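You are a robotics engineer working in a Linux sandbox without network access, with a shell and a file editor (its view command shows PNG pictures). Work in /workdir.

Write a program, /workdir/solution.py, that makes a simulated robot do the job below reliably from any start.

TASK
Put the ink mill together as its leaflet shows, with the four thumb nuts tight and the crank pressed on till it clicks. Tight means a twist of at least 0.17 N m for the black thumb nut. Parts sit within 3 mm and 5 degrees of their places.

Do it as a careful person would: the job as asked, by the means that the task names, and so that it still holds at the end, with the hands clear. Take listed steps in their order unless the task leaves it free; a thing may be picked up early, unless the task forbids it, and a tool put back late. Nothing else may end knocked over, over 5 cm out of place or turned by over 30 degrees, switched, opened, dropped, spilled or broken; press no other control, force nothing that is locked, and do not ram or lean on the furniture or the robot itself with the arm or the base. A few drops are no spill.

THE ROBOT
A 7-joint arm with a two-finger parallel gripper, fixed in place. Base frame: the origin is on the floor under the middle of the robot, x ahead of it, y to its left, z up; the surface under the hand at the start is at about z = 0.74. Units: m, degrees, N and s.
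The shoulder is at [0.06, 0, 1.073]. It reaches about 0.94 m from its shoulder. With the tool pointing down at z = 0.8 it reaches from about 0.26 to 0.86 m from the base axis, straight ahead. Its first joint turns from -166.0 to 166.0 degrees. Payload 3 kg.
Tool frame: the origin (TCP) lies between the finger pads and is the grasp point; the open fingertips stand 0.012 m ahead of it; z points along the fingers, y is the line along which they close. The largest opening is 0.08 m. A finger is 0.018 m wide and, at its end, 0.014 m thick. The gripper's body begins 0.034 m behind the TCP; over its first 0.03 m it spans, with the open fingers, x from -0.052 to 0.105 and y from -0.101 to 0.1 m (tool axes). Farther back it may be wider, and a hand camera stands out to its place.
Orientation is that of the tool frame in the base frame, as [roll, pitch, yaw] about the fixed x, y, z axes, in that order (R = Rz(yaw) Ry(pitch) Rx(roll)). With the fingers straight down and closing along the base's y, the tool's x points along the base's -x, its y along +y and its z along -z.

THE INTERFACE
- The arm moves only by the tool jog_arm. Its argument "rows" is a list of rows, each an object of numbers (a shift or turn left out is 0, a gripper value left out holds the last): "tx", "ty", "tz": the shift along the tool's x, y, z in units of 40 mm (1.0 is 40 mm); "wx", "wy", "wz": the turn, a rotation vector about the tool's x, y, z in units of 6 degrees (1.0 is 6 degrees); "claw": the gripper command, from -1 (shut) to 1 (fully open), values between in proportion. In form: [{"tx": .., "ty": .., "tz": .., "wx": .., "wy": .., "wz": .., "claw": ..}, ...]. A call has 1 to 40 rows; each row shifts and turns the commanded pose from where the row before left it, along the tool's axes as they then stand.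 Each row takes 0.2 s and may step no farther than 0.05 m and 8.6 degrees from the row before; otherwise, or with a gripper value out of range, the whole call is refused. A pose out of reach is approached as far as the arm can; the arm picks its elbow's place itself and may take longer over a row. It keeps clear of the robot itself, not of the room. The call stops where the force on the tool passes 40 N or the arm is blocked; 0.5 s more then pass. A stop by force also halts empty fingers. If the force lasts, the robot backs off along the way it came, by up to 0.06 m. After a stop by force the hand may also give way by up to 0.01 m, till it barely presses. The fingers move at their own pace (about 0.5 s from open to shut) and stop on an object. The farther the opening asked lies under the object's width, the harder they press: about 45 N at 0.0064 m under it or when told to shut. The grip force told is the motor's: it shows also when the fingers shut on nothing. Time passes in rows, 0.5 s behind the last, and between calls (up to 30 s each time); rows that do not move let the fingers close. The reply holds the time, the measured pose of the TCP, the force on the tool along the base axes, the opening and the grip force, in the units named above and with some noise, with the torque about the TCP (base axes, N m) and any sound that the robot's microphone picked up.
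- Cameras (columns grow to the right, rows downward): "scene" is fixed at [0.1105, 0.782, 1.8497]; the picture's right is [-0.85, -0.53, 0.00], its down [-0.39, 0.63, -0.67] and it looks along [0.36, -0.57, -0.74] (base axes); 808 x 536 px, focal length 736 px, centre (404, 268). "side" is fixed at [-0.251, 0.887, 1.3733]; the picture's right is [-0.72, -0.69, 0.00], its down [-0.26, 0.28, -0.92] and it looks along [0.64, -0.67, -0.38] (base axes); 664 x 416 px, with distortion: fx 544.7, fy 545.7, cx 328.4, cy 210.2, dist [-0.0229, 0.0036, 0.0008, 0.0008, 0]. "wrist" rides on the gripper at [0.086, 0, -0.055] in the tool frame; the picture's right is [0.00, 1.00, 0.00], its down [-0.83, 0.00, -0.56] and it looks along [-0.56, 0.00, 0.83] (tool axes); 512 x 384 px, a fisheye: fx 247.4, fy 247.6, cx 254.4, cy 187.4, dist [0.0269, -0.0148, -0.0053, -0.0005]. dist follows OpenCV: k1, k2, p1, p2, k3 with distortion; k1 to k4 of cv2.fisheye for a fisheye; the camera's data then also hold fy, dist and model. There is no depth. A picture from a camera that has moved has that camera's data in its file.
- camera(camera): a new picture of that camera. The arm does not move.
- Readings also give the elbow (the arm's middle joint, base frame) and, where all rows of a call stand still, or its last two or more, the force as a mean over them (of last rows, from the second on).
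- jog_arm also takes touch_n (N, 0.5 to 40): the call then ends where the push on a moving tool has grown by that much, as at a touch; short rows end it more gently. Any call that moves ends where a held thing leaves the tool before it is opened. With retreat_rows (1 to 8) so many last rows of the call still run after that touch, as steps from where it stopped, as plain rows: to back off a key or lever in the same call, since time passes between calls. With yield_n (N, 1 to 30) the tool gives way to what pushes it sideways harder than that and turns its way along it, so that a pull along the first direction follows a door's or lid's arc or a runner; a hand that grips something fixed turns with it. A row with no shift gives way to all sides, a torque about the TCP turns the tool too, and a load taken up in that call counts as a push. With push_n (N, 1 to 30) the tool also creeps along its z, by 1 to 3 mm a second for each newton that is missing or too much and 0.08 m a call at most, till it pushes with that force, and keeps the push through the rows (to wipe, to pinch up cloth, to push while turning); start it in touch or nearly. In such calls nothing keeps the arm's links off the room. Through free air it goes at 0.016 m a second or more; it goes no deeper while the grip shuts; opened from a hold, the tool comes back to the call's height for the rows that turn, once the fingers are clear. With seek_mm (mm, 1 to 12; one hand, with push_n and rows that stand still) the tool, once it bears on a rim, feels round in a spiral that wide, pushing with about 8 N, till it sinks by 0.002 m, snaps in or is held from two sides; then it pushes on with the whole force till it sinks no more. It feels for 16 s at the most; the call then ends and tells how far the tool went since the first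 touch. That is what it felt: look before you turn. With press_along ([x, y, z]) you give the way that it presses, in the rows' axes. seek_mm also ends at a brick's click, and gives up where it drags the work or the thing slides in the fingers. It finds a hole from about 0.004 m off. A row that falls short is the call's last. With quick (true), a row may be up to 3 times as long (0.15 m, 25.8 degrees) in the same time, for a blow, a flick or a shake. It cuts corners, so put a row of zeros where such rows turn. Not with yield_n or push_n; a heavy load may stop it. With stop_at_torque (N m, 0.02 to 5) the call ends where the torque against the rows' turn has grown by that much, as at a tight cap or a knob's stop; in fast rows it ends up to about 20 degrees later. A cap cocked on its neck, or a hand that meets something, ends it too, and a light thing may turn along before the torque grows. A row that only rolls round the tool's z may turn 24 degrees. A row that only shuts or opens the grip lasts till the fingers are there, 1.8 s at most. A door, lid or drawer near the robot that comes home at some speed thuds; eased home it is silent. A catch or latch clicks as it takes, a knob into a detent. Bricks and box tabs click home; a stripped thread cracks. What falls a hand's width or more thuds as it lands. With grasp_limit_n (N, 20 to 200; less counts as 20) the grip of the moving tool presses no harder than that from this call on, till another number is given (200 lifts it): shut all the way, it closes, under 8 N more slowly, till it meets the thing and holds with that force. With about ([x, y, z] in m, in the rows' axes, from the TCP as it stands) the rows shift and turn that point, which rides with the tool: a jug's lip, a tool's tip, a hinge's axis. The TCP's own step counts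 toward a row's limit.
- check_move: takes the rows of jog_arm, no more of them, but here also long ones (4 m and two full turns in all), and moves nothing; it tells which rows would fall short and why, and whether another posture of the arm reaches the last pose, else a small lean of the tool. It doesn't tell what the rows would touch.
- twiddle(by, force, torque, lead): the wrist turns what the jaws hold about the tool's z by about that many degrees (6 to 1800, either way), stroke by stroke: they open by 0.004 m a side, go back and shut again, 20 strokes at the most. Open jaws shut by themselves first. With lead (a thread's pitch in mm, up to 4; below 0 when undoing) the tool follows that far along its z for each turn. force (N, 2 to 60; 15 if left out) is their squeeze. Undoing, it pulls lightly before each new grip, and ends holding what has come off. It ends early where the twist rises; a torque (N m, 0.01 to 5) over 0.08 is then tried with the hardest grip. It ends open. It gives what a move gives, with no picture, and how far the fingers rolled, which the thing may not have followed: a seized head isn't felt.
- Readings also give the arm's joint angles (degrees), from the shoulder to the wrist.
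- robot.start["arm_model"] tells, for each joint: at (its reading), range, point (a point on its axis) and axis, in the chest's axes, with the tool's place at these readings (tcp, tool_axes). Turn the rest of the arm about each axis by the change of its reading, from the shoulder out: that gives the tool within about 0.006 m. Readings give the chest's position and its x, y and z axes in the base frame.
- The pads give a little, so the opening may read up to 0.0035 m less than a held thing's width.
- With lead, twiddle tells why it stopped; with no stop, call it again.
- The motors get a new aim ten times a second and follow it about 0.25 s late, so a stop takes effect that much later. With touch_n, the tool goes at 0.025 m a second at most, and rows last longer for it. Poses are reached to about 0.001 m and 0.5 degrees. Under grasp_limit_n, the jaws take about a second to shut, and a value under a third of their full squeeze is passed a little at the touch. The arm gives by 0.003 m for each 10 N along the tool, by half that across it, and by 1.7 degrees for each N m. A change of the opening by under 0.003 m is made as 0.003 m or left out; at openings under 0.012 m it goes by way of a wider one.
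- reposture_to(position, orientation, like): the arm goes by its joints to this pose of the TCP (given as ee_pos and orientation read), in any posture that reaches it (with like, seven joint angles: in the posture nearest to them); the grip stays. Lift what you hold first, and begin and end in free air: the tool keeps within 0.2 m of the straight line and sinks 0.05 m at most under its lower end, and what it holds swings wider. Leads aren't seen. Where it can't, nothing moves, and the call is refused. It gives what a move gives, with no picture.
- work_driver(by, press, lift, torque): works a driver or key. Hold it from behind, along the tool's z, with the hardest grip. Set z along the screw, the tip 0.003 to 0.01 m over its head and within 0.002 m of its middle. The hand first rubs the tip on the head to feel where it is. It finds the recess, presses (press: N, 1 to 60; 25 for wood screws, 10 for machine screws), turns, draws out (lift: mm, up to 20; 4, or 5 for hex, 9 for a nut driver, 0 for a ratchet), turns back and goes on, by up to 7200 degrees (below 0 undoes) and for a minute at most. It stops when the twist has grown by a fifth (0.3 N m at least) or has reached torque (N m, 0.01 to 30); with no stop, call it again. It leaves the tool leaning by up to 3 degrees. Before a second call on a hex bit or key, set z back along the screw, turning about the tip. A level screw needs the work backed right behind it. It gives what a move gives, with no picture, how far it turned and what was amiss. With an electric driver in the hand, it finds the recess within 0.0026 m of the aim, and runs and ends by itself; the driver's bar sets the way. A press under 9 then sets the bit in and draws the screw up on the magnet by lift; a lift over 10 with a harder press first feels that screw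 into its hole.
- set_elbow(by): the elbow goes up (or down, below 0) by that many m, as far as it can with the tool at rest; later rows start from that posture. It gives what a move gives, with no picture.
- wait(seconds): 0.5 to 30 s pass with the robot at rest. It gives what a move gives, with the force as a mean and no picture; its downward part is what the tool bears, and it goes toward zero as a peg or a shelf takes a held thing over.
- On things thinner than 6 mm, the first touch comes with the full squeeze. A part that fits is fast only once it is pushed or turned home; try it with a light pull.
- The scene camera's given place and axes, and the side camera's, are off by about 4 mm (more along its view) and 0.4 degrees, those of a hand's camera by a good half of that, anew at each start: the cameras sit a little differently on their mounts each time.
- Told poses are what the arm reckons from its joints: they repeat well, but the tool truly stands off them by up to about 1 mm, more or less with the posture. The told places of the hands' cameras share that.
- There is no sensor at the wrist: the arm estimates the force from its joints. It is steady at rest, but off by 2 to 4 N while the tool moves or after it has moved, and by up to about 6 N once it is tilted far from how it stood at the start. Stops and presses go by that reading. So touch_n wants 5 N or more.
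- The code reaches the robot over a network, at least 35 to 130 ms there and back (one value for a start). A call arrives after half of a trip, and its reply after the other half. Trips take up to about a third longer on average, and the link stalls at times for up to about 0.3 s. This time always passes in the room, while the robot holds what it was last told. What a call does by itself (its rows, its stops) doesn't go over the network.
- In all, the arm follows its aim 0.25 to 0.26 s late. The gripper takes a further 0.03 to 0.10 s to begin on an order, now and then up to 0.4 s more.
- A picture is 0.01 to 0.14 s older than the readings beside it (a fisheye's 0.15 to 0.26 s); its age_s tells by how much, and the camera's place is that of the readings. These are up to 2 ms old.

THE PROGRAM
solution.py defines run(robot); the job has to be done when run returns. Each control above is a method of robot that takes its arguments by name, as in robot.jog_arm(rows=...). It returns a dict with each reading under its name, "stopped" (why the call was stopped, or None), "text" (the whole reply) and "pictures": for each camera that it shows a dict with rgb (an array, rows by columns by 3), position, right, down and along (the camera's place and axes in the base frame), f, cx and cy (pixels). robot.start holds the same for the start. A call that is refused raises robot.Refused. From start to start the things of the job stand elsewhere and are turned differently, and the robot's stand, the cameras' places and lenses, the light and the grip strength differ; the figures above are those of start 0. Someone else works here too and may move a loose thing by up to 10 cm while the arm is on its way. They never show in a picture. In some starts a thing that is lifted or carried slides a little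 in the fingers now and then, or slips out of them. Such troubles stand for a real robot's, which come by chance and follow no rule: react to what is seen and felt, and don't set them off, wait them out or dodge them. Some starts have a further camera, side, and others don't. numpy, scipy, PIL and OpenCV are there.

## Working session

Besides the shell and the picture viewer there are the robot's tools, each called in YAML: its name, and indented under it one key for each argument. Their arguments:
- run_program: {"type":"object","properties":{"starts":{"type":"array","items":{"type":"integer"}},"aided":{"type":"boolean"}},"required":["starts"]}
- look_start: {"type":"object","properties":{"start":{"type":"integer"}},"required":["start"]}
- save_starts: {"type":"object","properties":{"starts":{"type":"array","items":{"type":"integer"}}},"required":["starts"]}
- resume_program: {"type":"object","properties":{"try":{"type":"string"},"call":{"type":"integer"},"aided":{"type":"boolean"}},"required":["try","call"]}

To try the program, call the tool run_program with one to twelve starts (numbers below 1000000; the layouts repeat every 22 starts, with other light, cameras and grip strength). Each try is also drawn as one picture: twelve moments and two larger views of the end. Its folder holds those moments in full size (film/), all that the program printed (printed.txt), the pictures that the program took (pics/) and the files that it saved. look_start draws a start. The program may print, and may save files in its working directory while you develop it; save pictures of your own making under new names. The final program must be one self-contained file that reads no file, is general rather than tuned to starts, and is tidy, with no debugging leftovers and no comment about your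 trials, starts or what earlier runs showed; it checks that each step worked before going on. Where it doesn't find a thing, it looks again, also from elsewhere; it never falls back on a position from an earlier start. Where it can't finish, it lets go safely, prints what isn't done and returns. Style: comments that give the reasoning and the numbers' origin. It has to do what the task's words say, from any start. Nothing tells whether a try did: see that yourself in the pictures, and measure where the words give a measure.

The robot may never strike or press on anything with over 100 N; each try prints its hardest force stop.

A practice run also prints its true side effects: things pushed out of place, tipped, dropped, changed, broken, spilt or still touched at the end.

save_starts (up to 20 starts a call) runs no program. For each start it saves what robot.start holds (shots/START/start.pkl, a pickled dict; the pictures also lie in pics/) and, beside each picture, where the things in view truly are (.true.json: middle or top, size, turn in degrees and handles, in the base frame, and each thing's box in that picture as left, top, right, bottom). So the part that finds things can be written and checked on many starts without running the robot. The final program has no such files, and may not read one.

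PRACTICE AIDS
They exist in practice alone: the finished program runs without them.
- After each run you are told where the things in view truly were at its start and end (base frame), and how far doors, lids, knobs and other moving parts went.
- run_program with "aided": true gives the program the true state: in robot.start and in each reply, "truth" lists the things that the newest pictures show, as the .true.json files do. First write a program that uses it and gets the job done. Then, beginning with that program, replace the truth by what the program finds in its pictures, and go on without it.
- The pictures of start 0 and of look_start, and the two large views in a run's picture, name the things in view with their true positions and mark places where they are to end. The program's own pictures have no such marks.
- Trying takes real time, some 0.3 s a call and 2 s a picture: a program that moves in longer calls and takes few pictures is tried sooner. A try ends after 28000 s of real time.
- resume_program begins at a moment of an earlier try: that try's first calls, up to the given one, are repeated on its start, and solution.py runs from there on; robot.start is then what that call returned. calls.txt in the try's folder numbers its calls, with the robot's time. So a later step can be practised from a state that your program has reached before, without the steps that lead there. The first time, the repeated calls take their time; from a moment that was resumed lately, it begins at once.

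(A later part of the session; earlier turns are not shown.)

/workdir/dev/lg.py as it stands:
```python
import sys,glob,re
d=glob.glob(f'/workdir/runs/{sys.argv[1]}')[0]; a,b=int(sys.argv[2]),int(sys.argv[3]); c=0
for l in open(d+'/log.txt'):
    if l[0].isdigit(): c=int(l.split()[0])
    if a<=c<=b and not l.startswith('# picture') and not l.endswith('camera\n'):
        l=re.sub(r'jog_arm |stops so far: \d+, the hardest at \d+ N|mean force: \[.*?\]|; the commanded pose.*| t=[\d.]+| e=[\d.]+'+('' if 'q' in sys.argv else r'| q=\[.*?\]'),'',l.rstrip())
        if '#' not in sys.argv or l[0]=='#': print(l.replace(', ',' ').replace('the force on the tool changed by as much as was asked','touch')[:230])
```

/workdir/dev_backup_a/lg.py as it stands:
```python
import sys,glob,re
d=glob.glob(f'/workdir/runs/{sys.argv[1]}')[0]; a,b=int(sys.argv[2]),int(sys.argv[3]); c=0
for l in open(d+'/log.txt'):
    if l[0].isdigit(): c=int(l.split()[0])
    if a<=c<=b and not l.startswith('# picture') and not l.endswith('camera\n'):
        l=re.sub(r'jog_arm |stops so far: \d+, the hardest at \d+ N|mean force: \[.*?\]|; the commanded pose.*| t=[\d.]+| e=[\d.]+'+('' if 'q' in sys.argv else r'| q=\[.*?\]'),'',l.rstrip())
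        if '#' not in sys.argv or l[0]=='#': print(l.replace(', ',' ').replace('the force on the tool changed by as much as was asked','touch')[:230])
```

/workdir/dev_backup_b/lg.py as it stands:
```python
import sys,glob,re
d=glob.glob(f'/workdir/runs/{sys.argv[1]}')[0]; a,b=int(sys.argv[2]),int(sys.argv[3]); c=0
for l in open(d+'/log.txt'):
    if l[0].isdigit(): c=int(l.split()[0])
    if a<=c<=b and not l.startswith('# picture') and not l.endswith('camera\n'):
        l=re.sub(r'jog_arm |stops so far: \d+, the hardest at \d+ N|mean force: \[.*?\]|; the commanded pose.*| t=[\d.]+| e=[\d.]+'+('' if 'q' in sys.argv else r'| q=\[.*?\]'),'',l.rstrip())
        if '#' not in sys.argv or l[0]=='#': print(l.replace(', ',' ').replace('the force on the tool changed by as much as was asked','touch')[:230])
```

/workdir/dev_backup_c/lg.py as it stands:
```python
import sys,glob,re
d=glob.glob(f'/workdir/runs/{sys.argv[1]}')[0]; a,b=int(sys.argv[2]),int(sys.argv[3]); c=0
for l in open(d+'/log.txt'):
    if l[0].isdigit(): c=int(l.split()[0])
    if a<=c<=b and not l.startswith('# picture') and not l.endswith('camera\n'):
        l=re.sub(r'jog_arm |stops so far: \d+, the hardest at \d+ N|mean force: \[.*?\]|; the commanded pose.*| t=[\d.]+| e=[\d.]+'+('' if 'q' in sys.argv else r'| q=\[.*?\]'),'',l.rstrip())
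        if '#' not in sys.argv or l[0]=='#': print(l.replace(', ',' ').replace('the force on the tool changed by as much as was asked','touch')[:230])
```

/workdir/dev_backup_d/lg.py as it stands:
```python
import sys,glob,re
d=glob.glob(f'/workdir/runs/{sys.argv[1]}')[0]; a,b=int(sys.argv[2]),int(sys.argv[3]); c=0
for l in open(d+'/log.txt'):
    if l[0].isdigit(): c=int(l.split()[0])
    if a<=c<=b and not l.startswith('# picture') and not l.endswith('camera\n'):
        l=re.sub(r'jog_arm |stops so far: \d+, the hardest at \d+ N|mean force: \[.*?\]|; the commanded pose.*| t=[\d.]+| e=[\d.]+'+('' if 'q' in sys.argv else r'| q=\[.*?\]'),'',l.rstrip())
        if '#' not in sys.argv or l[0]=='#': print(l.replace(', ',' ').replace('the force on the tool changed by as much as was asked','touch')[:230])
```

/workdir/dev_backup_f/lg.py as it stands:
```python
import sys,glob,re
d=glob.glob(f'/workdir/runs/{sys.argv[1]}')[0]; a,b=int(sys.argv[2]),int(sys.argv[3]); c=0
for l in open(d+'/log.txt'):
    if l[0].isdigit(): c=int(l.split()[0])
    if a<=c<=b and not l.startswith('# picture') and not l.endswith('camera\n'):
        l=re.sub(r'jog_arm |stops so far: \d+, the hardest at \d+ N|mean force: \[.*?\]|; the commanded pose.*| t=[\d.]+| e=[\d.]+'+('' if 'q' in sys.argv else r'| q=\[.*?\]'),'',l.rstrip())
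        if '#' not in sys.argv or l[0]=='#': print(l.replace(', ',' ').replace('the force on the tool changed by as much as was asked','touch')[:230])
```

```bash
cd /workdir/dev && cat p6_job.py
```

```text
# ---------------------------------------------------------------- the job

OVERHEAD = 0.32  # over the table: the hand is clear of the leaflet, the tallest thing
ROUND = (-90, 0, 90, 180)  # spins of the hand that take its camera round a place
TRIES = 16  # for one seat; standing a fallen part up may take several
SEATED = 2.3 * MM  # the 3 mm that the task allows, less what a picture is good to
TIGHT = 0.17  # N m, by the task
PRESS = 30  # N: the most that a push fit takes, by the task
LEAD, THREAD = 1.0 * MM, 6 * 360  # the studs are M6: a nut sinks 1 mm a turn, and has 6 mm to go

# More spreads for `fit`.
AS_TAKEN = (1.5 * MM, 0.5 * MM, 1 * MM, 0.005, 0.005, 0.01)  # in the tool's axes
SLID = (5 * MM, 0.5 * MM, 5 * MM, 0.015, 0.2, 0.02)  # the pads fix all but three freedoms
NEARLY_THERE = (2 * MM, 2 * MM, 1.5 * MM, 0.003, 0.003, 0.005)  # the arm's own errors
IN_SEAT = (1 * MM, 1 * MM, 3 * MM, 0.03, 0.03, 0.03)  # in the mill's axes
ON_AXLE = (1.5 * MM, 3 * MM, 1.5 * MM, 0.03, 0.3, 0.03)


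class Trouble(Exception):
    """A step didn't work."""


class Job:
    """The robot at work, with what it knows of its camera, of the bench and of what it holds."""

    def __init__(self, robot):
        self.robot, self.arm = robot, Arm(robot)
        self.camera = inv(self.arm.T) @ View(robot.start["pictures"]["wrist"]).told
        self.mount, self.tint, self.bench = pose(), None, None
        self.hold = None  # the plan by which a part is held
        self.hold_width, self.as_taken = 0.0, None  # the jaws' width then, and its pose in them

    # ------------------------------------------------------------ looking and going

    def view(self, picture):
        """A picture of the hand's camera, with the tool's pose and the hand in its way."""
        view = View(picture, self.mount, self.tint)
        view.tool = view.told @ inv(self.camera)
        view.cover = [(hand_shape(round(self.arm.width, 3), False), view.tool)]
        return view

    def picture(self, camera="wrist"):
        return self.robot.camera(camera=camera)["pictures"][camera]

    def look(self):
        return self.view(self.picture())

    def look_from(self, stops):
        """Views from those of the poses that the empty hand can get to."""
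        views = []
        for T in stops:
            with contextlib.suppress(Trouble):
                self.go(T, WIDEST)
                views.append(self.look())
        return views

    def go(self, T, opening=None):
        """Takes the hand to T, over and round everything on the table.

        It goes slowly, by feel, where something unknown may stand or has just stopped it.
        """
        arm, bench = self.arm, self.bench
        for stops in range(2):
            if not alike(arm.T, T, *NEARBY):
                arm.raise_elbow()
            width = max(arm.width, opening or 0)
            if (poses := bench.route(arm.T, T, width, self.hold)) is None:
                raise Trouble("there is no free way for the hand")
            wary = stops or bench.is_far(T) or bench.hits(T, width) > 5
            arrived = arm.follow(poses, opening, **(WARY if wary else {}))
            self.check_grip()
            if arrived or alike(arm.T, T, 5 * MM, 3):
                return
            if "left the tool" not in arm.text:
                arm.untangle()
        raise Trouble("the arm was stopped on its way")

    # ------------------------------------------------------------ finding the parts

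    def overviews(self):
        """Pictures of the whole table: those of the start, then new ones."""
        yield View(self.robot.start["pictures"]["scene"])
        yield self.view(self.robot.start["pictures"]["wrist"])
        for bearing in (0, -30, 30, -55, 55):
            self.arm.swing(0.45, bearing, OVERHEAD, **WARY)
            yield self.look()
            yield View(self.picture("scene"))

    def locate(self):
        """Finds the frame and the leaflet, calibrates the hand's camera and finds the parts."""
        for view in self.overviews():
            for _, _, frame in detect([FRAME], [view], [])[:1]:
                self.arm.swing(*polar(frame @ DOWN)[:2], OVERHEAD)
                if pictures := self.circle():
                    wide = self.look_from(self.bench.overlooks(0))
                    self.tint = np.median([table_tint(v) for v in wide], axis=0)
                    views, bench = [self.view(p) for p in pictures] + wide, self.bench
                    bench.edges = table_edges(views, self.tint, bench.frame.T, bench.cover())
                    note("edges", [apply(inv(self.bench.frame.T), e[:3, 3])[:2] for e in self.bench.edges])  #DEV
                    self.take_stock(views)
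                    return bench.carve(View(self.robot.start["pictures"]["scene"]))
        raise Trouble("the frame and its leaflet aren't to be seen")

    def circle(self):
        """Pictures from four sides of the frame under the hand, if they show it and its leaflet."""
        for mark, _, frame in detect([FRAME], [self.look()], [])[:1]:
            note("from above", mark, polar(frame @ DOWN)[:2], polar(self.arm.T)[:2])  #DEV
            pictures = []
            for spin in ROUND:
                self.arm.swing(*polar(frame @ DOWN)[:2], 0.15, spin)  # 5 cm clear of the studs
                pictures.append(self.picture())
            hands = [self.view(p).cover for p in pictures]
            # From afar the frame looks much the same when it is turned end for end.
            turned = about(apply(frame, FRAME.middle), turn(EZ, 180)) @ frame
            mount, frame, support = max((calibrate(pictures, T, hands) for T in (frame, turned)),
                                        key=lambda found: found[2])
            note("calibrated", numbers(mount), support)  #DEV
            if support > 0.45:  # many of the frame's edges are green on green and can't be seen
                self.mount = mount
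                leaflet, support = find_leaflet([self.view(p) for p in pictures], frame)
                note("leaflet", support, (inv(frame) @ leaflet)[:2, 3])  #DEV
                if support > 0.6:
                    self.bench = Bench(frame, leaflet)
                    return pictures
        return []

    def take_stock(self, views, fallen=False, on_mill=None):
        """Strikes out loose parts that are gone from their places and looks for those that lack.

        The kind `on_mill` is sought on top of the mill as well.
        """
        bench = self.bench
        for part in bench.loose():
            cover = bench.cover(part)
            sights = {v: part.kind.likeness(v, part.T, cover) for v in views
                      if np.linalg.norm(v.eye - part.T[:3, 3]) < 0.35}
            shares = {v: share for v, (share, seen) in sights.items() if seen > 0.6}
            # A long part that has been pushed along itself still shows in half of its old place.
            if (max(shares.values(), default=1) < 0.7
                    and examine(part.kind, list(shares), part.T, cover)[1] < FAINT):
                note("gone", part.kind.name, part.mark, list(shares.values()), apply(inv(bench.frame.T), part.T[:3, 3]))  #DEV
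                bench.parts.remove(part)
        sure = [p for p in bench.parts if p.known or p.mark > SURE]
        lacking = [kind for kind, n in WANTED.items() if sum(p.kind is kind for p in sure) < n]
        cover = [(p.kind.shape, p.T) for p in sure]
        finds = detect(lacking, views, cover, fallen)
        if on_mill in lacking and views:
            finds += detect_on_mill(on_mill, views, bench.frame.T, cover)
        for mark, kind, T in finds:
            note("found", kind.name, mark, apply(inv(bench.frame.T), T[:3, 3]), kind.tilt(T))  #DEV
            rivals = [p for p in bench.loose() if overlap(kind, T, p.kind.shape, p.T)]
            if bench.inside_edges(apply(T, kind.middle)) < 0.025:
                continue  # the table's bright edge looks like a bar
            if mark > max([SURE if bench.is_far(T) else LIKELY] + [p.mark for p in rivals]):
                # From above both sides of the guard look alike; only one has the gears' recess.
                known = mark > SURE and not fallen and kind is not GUARD
                bench.parts = [p for p in bench.parts if p not in rivals]
                bench.parts.append(Part(kind, T, mark, known))
        for view in views:
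            bench.carve(view)

    def study(self, part):
        """Settles the doubt about a find by close views; a false one is struck out."""
        views, cover = self.look_from(self.bench.viewpoints(part)), self.bench.cover(part)
        before = part.mark
        part.T, part.mark = identify(part.kind, views, part.T, cover)
        for k, view in enumerate(views): sketch(f"study{k}", view, [(part.kind.shape, part.T)], cover)  #DEV
        note("studied", part.kind.name, part.mark, part.kind.tilt(part.T), part.T[2, :3])  #DEV
        part.studied, part.known = True, part.mark > 0.9 * SURE or before > SURE
        if part.mark < LIKELY:
            self.bench.parts.remove(part)

    def find(self, kind, number):
        """Sees to it that so many loose parts of a kind are known, if they can be found.

        It looks all over the table and the mill before it makes do with a doubtful one.
        """
        bench = self.bench

        def lacking():
            return max(0, number - len(bench.loose(kind, known=True)))

        for stops, on_mill in ((None, None), (bench.overlooks(0), None),
                               (bench.above(bench.frame.T, ROUND), kind),
                               (bench.overlooks(180), None), (bench.overlooks(90), None)):
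            if stops and lacking():
                self.take_stock(self.look_from(stops), True, on_mill)
            for part in [p for p in bench.loose(kind, known=False) if not p.studied][:3]:
                if lacking():
                    self.study(part)
        for part in bench.loose(kind, known=False)[:lacking()]:
            part.known = True

    def miss(self, part, why):
        """Gives up what was known of a part's place and looks for it anew, first under the hand."""
        note("MISS", why)  #DEV
        self.hold = None
        self.bench.parts.remove(part)
        number = len(self.bench.loose(part.kind, known=True)) + 1
        self.take_stock(self.look_from(self.bench.above(self.arm.T, [0])), fallen=True)
        self.find(part.kind, number)
        raise Trouble(why)

    # ------------------------------------------------------------ taking a part

    def choose(self, seat):
        """A plan for the part that goes into the seat most easily, or for one that hems it in."""
        bench, kind = self.bench, seat.kind
        self.find(kind, 1)
        left = WANTED[kind] - sum(p.kind is kind and p.fitted for p in bench.parts)
        parts = bench.loose(kind, known=True)[:left]
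        if not parts:
            raise Trouble("none is to be seen")
        # One that has fallen against the mill would be in the others' way.
        plan = bench.plan([p for p in parts if bench.on_mill(p)], seat) or bench.plan(parts, seat)
        if plan and not plan.part.surveyed and (
                plan.cost > AWKWARD or plan.part.failed or bench.hits(plan.grip, plan.opening)):
            # What stands close by looks larger than it is, till it has been seen from all sides.
            plan.part.surveyed = True
            note("survey", plan.cost, bench.hits(plan.grip, plan.opening))  #DEV
            self.take_stock(self.look_from(bench.above(plan.part.T, ROUND)))
            return self.choose(seat)
        if plan := plan or bench.make_way(parts[0], seat):
            return plan
        self.miss(parts[0], "the hand can't get at it")  # a new look may show it otherwise

    def approach(self, seat, plan):
        """Hovers over the part and looks, till the planned grip is right under the hand."""
        part, studied = plan.part, False
        for _ in range(5):
            hover = raised(plan.grip, HOVER)
            self.go(hover, plan.opening)
            view, cover = self.look(), self.bench.cover(part)
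            T, mark = examine(part.kind, [view], part.T, cover, WIDE)
            # Parallel edges can catch a fit, so it also starts a little nearer and farther.
            ahead = 2.5 * MM * unit((T[:3, 3] - view.eye) * (1, 1, 0))
            T, mark = max((examine(part.kind, [view], pose(k * ahead) @ T, cover, (3, 2, 2))
                           for k in (0, -1, 1)), key=lambda found: found[1])
            note("close look", part.kind.name, mark, numbers(inv(part.T) @ T))  #DEV
            sketch("near", view, [(part.kind.shape, T)], cover)  #DEV
            if mark < FAINT:
                self.miss(part, "it isn't where it was")
            # Every second grip that fails puts in doubt how the part lies.
            clear = studied or mark > 0.9 * SURE and len(part.failed) % 2 == 0
            if mark > LIKELY:
                part.T, part.mark = T, mark
            if not clear:
                self.study(part)
                studied = True
            self.take_stock([view])
            plan = part in self.bench.parts and self.bench.plan([part], seat, near=plan.grip)
            if not plan:
                raise Trouble("the hand can't get at it")
            if clear and alike(raised(plan.grip, HOVER), hover, 0.013, 12):  # one step of lean
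                return plan
        raise Trouble("it can't be made out")

    def seize(self, plan):
        """Goes down from above a grip and shuts the jaws on the part."""
        arm = self.arm
        note("take", plan.cost, plan.rest is None, plan.width, plan.opening, polar(plan.grip), "skew", gap(plan.grip @ plan.in_hand, plan.part.T)[1], plan.in_hand[:3, 3] / MM)  #DEV
        arm.move(raised(plan.grip, HOVER - 0.01), opening=plan.opening)
        blocked = not arm.feel(plan.grip, 0.005) and arm.T[2, 3] > plan.grip[2, 3] + 3 * MM
        if not blocked:
            arm.grip(0)
        note("gripped", arm.width, numbers(inv(plan.grip) @ arm.T))  #DEV
        # The pads give by up to 3.5 mm; a skewed part keeps the jaws a little wider.
        widest = max(plan.width + 3 * MM, plan.opening - 6 * MM)
        if blocked or not max(plan.width - 4 * MM, MM) < arm.width < widest:
            arm.grip(plan.opening)
            arm.move(raised(plan.grip, HOVER))
            raise Trouble("the fingers don't get hold of it")
        in_hand = inv(arm.T) @ plan.grip @ plan.in_hand
        in_hand[1, 3] = plan.in_hand[1, 3]  # the jaws have centred it
        self.hold = dataclasses.replace(plan, cost=0, grip=arm.T, in_hand=in_hand)
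        self.hold_width, self.as_taken = arm.width, in_hand

    def check_grip(self):
        """The jaws shut much farther when the part is gone than when it only settles in them."""
        if self.hold and self.arm.width < max(self.hold_width - 6 * MM, 0.4 * self.hold_width):
            self.miss(self.hold.part, "it slipped out of the fingers")
< truncated lines 285-305 >
...the pads
                slides += [self.hold.in_hand @ turn(EZ, a) for a in range(-16, 17, 4)]
            found = [tried(slide, SLID, (10, 6, 4, 3, 2)) for slide in (self.hold.in_hand, *slides)]
            # Of fits that are about as good, the one that has slid least is the likeliest.
            other, slid = max(found, key=lambda f: f[0] - 0.004 / MM * np.linalg.norm(
                (inv(view.tool) @ f[1] @ inv(self.as_taken))[:3, 3]))
            # More freedom always fits a little better. But after a jam a slide is to be expected.
            note("or slid", mark, other, numbers(inv(view.tool) @ slid @ inv(self.hold.in_hand)), "SLID" * bool(other > max(mark + (0.04 if part.jams else 0.12), 0.5)))  #DEV
            if other > max(mark + (0.04 if part.jams else 0.12), 0.5):
                mark, T = other, slid
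        note("in hand", self.arm.width, mark, numbers(inv(view.tool) @ T @ inv(self.hold.in_hand)))  #DEV
        part.T, self.hold.in_hand = T, inv(view.tool) @ T
        sketch("held", view, [(part.kind.shape, T)], cover)  #DEV
        return mark > 0.5

    # ------------------------------------------------------------ putting it down

    def let_go(self, opening):
        """Opens and backs out along the fingers, since these may reach in under the part."""
        self.hold.part.T, self.hold = self.arm.T @ self.hold.in_hand, None
        self.arm.grip(opening)
        self.arm.move(self.arm.T @ shift(z=-0.045), 0.01)

    def put_down(self, plan):
        """Sets the held part on the table as planned, by feel."""
        part, arm = plan.part, self.arm
        self.go(raised(plan.goal @ inv(self.hold.in_hand), 0.03))
        self.check_hold(self.look())
        T = plan.goal @ inv(self.hold.in_hand)
        spare = apply(T, hand_shape(plan.opening).corners)[:, 2].min() - TABLE_Z
        arm.feel(raised(T, -min(spare, 0.004)), 0.003)
        self.check_grip()
        self.let_go(plan.opening)
        part.T, part.jams, part.failed, part.surveyed = plan.rest, 0, [], False
        self.study(part)
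        part.detours += part.kind.tilt(part.T) < 20

    def frame_in(self, view):
        """The frame's pose as this picture has it, which takes in the arm's own errors here."""
        bench = self.bench
        T, support = fit(FRAME.shape, [view], bench.frame.T, NEARLY_THERE, NARROW,
                         bench.cover(bench.frame), pose(view.tool[:3, 3]))
        note("frame", support, numbers(inv(bench.frame.T) @ T))  #DEV
        return T if support > 0.4 else bench.frame.T

    def line_up(self, seat, goal):
        """Brings the held part before its seat. Gives the seat's pose as it is seen from there."""
        bench, place = self.bench, goal
        before = seat.before(bench.frame.T, seat.entry + LINE_UP)
        for _ in range(3):
            self.go(before @ place @ inv(self.hold.in_hand))
            view = self.look()
            clear = self.check_hold(view)
            place = self.frame_in(view) @ inv(bench.frame.T) @ goal
            if clear and alike(before @ place @ inv(self.hold.in_hand), self.arm.T, 3 * MM, 2):
                break
            if not (clear and bench.direct(seat, [self.hold])):
                self.hold.part.jams += 1
                raise Trouble("it has slid in the fingers")
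        return place

    def ease_in(self, seat, place):
        """Moves the held part into its seat by feel. Tells whether it went as far as it should."""
        arm, frame = self.arm, self.bench.frame.T
        way, home = frame[:3, :3] @ seat.way, place @ inv(self.hold.in_hand)

        def left():
            return way @ (home - arm.T)[:3, 3] / MM - seat.short

        # It stops just outside the fit to take out the arm's lag, then aims a little beyond home.
        # If it bears on a rim, it feels round for the opening.
        mouth, arm.clicks = seat.before(frame, seat.entry + 2.5) @ home, 0
        if arm.feel(mouth) or left() < seat.entry - seat.short + 4.5:
            arm.settle(mouth)
            arm.feel(seat.before(frame, seat.short or -2) @ home, 0.003)
            note("felt", left(), numbers(inv(home) @ arm.T), arm.force)  #DEV
            self.check_grip()
            if left() > max(2, seat.proud + 1):
                arm.press(way, PRESS if seat.kind is CRANK else 8, seek_mm=3)
                note("sought", left(), numbers(inv(home) @ arm.T), arm.force)  #DEV
        self.check_grip()
        # A part that is in its narrow fit can't be far aside, and it sinks the last bit by itself.
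        aside = np.linalg.norm(cross(way, (home - arm.T)[:3, 3]))
        return left() < max(seat.proud + 2, 3.5) and aside < 6 * MM

    def is_fast(self, seat):
        """Tries the held part with a light pull of 8 N, twice the force reading's error."""
        start = self.arm.T
        free = self.arm.feel(seat.before(self.bench.frame.T, 5) @ start, MM, 8)
        self.arm.move(start, 0.002)
        self.check_grip()
        note("pulled", free)  #DEV
        return not free

    def click(self, seat):
        """Presses the crank home. Tells whether it was heard to click, or else bears a pull."""
        for reach in (3, 2, 2):
            if not self.arm.clicks:
                self.arm.press(self.bench.frame.T[:3, :3] @ seat.way, PRESS, seek_mm=reach)
                self.check_grip()
        return self.arm.clicks > 0 or self.is_fast(seat)

    def screw(self, seat, place):
        """Runs the nut that is held on its stud down, stroke by stroke. Tells whether it holds."""
        arm, nut, opening = self.arm, self.hold.part, self.hold.width + 2 * RELEASE

        def over(spin, left):
            """The tool over the nut's hold while the nut has so many degrees left to go."""
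            T = raised(place, NUT.holds[0][0][2] + (max(left, 0) / 360 + 0.5) * LEAD)
            return from_polar((*polar(T @ DOWN)[:3], 0, 0, spin))

        def free(spin):
            return self.bench.room(over(spin, 0), opening, nut) > 1.5 * MM

        def regrip(width):
            """Goes back for a new stroke, following the thread to half a stroke ahead."""
            arm.grip(opening)
            arm.roll(polar(arm.T)[5] - first)
            arm.move(over(first, left - (first - last) / 2), 0.005)
            arm.grip(width)
            if arm.width < self.hold_width - 1.5 * MM:
                self.miss(nut, "it fell off its stud")

        def mean_twist(width):
            """Each move leaves the reading off by some 0.1 N m, so it is the mean of many."""
            regrip(width)
            twists, centre = [], arm.T[:3, 3]
            for _ in range(20):
                arm.roll(min(5, (first - last) / 20))
                twists.append(arm.twist)
                # If one pad slips and the other rolls on the nut, the hand is drawn off it.
                if np.linalg.norm(arm.T[:3, 3] - centre) > 3 * MM:
                    arm.move(pose(centre, arm.T[:3, :3]))
            note("twists", width, np.mean(twists[4:]), np.array(twists).round(2))  #DEV
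            return np.mean(twists[4:])  # the first steps only wind up the pads and the arm

        # A stroke is as long as the hand has room between the mill, the leaflet and the other nuts.
        first = max(itertools.takewhile(free, range(0, 171, 10)), default=30)
        last = min(itertools.takewhile(free, range(0, -91, -10)), default=-30)
        # The thread is started before the nut is let go. It may sit off the tool's axis till then.
        stroke = np.arange(7, max(polar(arm.T)[5] - last, 10), 7)
        arm.follow([about(place[:3, 3], turn(EZ, -a)) @ arm.T for a in stroke])
        left = THREAD - stroke[-1]
        while left > 0:
            regrip(self.hold_width - 2 * MM)  # about 20 N
            arm.roll(min(first - last, left), 20 if left > 0.15 * THREAD else 8)  # slowly at last
            left -= first - last
        # With the hardest grip the pads slip well over the twist that is asked for, and before the
        # thread strips. The same stroke with open jaws tells what the reading is without a load.
        for _ in range(8):
            idle = mean_twist(opening)
            if mean_twist(0) - idle > TIGHT:
                return True
        print("A thumb nut may not be tight.")
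        return self.is_fast(seat)

    def fasten(self, seat, place):
        """Screws or clicks the held part home, if it needs that. Tells whether it worked."""
        if seat.kind is NUT:
            return self.screw(seat, place)
        return seat.kind is not CRANK or self.click(seat)

    def seated(self, part, seat, goal, views):
        """How much of the part these views show in or over its seat, and how far it stands out."""
        bench, frame = self.bench, self.bench.frame.T
        for view in views:  # the part is judged against the frame in the same picture
            view.T = frame @ inv(self.frame_in(view)) @ view.T
        # The crank swings down on its axle once it is let go.
        spread, swings = (ON_AXLE, range(-90, 91, 30)) if part.kind is CRANK else (IN_SEAT, [None])
        axes, found = pose(goal[:3, 3], frame[:3, :3]), []
        for mm, swing in itertools.product(np.arange(0, seat.entry + 4, 4), swings):
            T = seat.before(frame, mm) @ (goal if swing is None else axes @ turn(EY, swing))
            T, support = fit(part.kind.shape, views, T, spread, NARROW, bench.cover(part), axes)
            out = (frame[:3, :3] @ seat.way) @ (goal - T)[:3, 3]
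            found.append((support - 0.1 * (out > SEATED), out, T))
        support, out, part.T = max(found, key=lambda f: f[0])
        note("seated", support, out / MM, part.kind.likeness(views[0], part.T, bench.cover(part)), numbers(inv(goal) @ part.T), "PROUD" * bool(out > SEATED))  #DEV
        sketch("in", views[0], [(part.kind.shape, part.T)], bench.cover(part))  #DEV
        return support, out

    def inspect(self, part, seat, goal):
        """Whether the part is seen to sit right down. A doubt is settled from two more sides."""
        support, out = self.seated(part, seat, goal, [self.look()])
        if support < 0.6 or out > SEATED:
            if views := self.look_from(self.bench.viewpoints(part)):
                support, out = self.seated(part, seat, goal, views)
        return support > 0.5 and out < SEATED

    def put_in(self, seat, goal):
        """Puts the held part into its seat and checks it. One that sits badly is taken again."""
        part, arm, frame = self.hold.part, self.arm, self.bench.frame.T
        place = self.line_up(seat, goal)
        home = self.ease_in(seat, place) and self.fasten(seat, place)
        while home:
            opening = self.hold.width + 2 * RELEASE
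            again = dataclasses.replace(self.hold, grip=arm.T, opening=opening)
            self.let_go(opening)
            if part.kind is CRANK:
                self.robot.wait(seconds=5)  # till it has stopped swinging
            part.faults += not (good := self.inspect(part, seat, goal))
            if good or part.faults > 3:
                if not good:
                    print(f"The {part.kind.name} feels home but doesn't look it.")
                part.fitted = True
                part.T = part.T if part.kind is CRANK else goal
                return
            self.go(raised(again.grip, HOVER), opening)
            self.seize(dataclasses.replace(again, in_hand=inv(again.grip) @ part.T))
            home = seat.proud > 0 and self.is_fast(seat) and self.fasten(seat, place)
        arm.move(seat.before(frame, seat.entry + 8) @ arm.T, 0.004)
        part.jams += 1
        raise Trouble("it doesn't go in")

    def fell_in(self, seat):
        """Whether a part that slipped has dropped right into the seat, and needs nothing more."""
        bench = self.bench
        for part, goal in itertools.product(bench.loose(seat.kind), seat.poses(bench.frame.T)):
            if not seat.proud and overlap(seat.kind, part.T, seat.kind.shape, goal, 0.4):
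                if self.inspect(part, seat, goal):
                    part.T, part.fitted = goal, True
                return part.fitted
        return False

    def fill(self, seat):
        """Gets a part into the seat, by way of a better place on the table where that is needed."""
        bench, why, idle = self.bench, "it took too many tries", 0
        for _ in range(TRIES):
            plan = None
            try:
                if not self.hold:
                    if self.fell_in(seat):
                        return
                    plan = self.choose(seat)
                    plan = self.approach(seat, plan)
                    self.seize(plan)
                    self.arm.move(raised(self.arm.T, 0.04), 0.012)
                    self.check_hold(self.look())
                part = self.hold.part
                if part.kind is seat.kind and part.jams < 2 and (
                        direct := bench.direct(seat, [self.hold])):
                    return self.put_in(seat, direct.goal)
                self.set_aside(seat)
            except (Trouble, self.robot.Refused) as trouble:
                note("TROUBLE", trouble)  #DEV
                why = trouble
                if plan and not self.hold:
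                    plan.part.failed.append(plan.grip)
                idle += not (plan or self.hold)  # there wasn't even a plan to try
                if idle > 3:
                    break
        raise Trouble(f"{seat.kind.name}: {why}")

    def set_aside(self, seat):
        """Puts the held part on a free spot, or else back where it was taken from."""
        back = self.hold.goal if self.hold.rest is not None else self.hold.grip @ self.hold.in_hand
        self.put_down(self.bench.aside(seat, [self.hold])
                      or dataclasses.replace(self.hold, goal=back, rest=back))

    def withdraw(self, seat):
        """Puts down what is still held and takes the hand well clear of the mill."""
        with contextlib.suppress(Trouble, self.robot.Refused):
            if self.hold:
                self.set_aside(seat)
        with contextlib.suppress(Trouble, self.robot.Refused):
            if self.hold:  # it is lowered where it is, till it bears on something
                self.arm.feel(raised(self.arm.T, TABLE_Z + 0.015 - self.arm.T[2, 3]))
                self.let_go(self.hold.opening)
            if self.bench:
                self.go(from_polar((0.45, polar(self.arm.T)[1], TABLE_Z + 0.28, 0, 0, 0)), WIDEST)


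def run(robot):
    robot = Logged(robot)  #DEV
    job, steps = Job(robot), leaflet_steps()
    if experiment(job, steps):  #DEV
        return  #DEV
    try:
        if not restore(job, steps):  #DEV
            job.locate()  #UNDENT
        while steps:
            store(job, 19 - len(steps))  #DEV
            job.fill(steps[0])
            steps.pop(0)
    except (Trouble, robot.Refused) as trouble:
        print(f"Stopped ({trouble}). Not fitted:", ", ".join(seat.kind.name for seat in steps))
    job.withdraw(steps[0] if steps else None)
```

```bash
cd /workdir/dev && python lg.py 032_start98 290 425 '#' | cut -c1-220
```

```text
# twists 0.0294 -0.034 [0.03 -0.03 -0.09 -0.08 -0.02 0.05 -0.03 -0.04 -0.07 -0.06 -0.04 -0.05 -0.1 -0.02 -0.11 0.02 -0.06 0.01 0.02 -0.05]
# twists 0 0.0219 [-0.1 0.06 -0.18 -0.06 -0.03 -0.06 0.03 -0.08 0.03 0.06 -0.04 -0.01 0.09 0.04 0.11 -0.01 0.13 -0.02 0.04 0.05]
# twists 0.0294 -0.0734 [0.02 0.04 -0.08 0.04 0.02 -0.02 -0.11 -0.06 -0.04 0.05 -0.05 0.01 -0.02 -0.18 -0.13 -0.1 -0.24 -0.09 -0.05 -0.16]
# twists 0 0.265 [0.11 -0.02 -0.04 -0.06 0.1 0.39 0.28 0.32 0.3 0.35 0.22 0.39 0.39 0.27 0.47 -0.1 0.2 0.09 0.53 0.03]
# frame 0.444 [-0.4 0.7 0.0 | -0.0 0.2 0.0]
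# seated 0.956 1.22 (0.954 1) [0.1 1.4 1.2 | 1.3 -0.1 -0.0]
# ======== step 13 call 419 cpu 73.4
# close look thumb nut 0.927 [-0.4 -0.9 0.0 | 0.0 -0.0 -0.0]
# take 0.346 True 0.0234 0.037 [0.775 73.3 0.755 0 -0 -13.3] skew 1.63e-15 [-4.21e-10 -2.56e-10 14.5]
# gripped 0.023 [0.1 -0.0 0.9 | -0.0 -0.3 -0.3]
```

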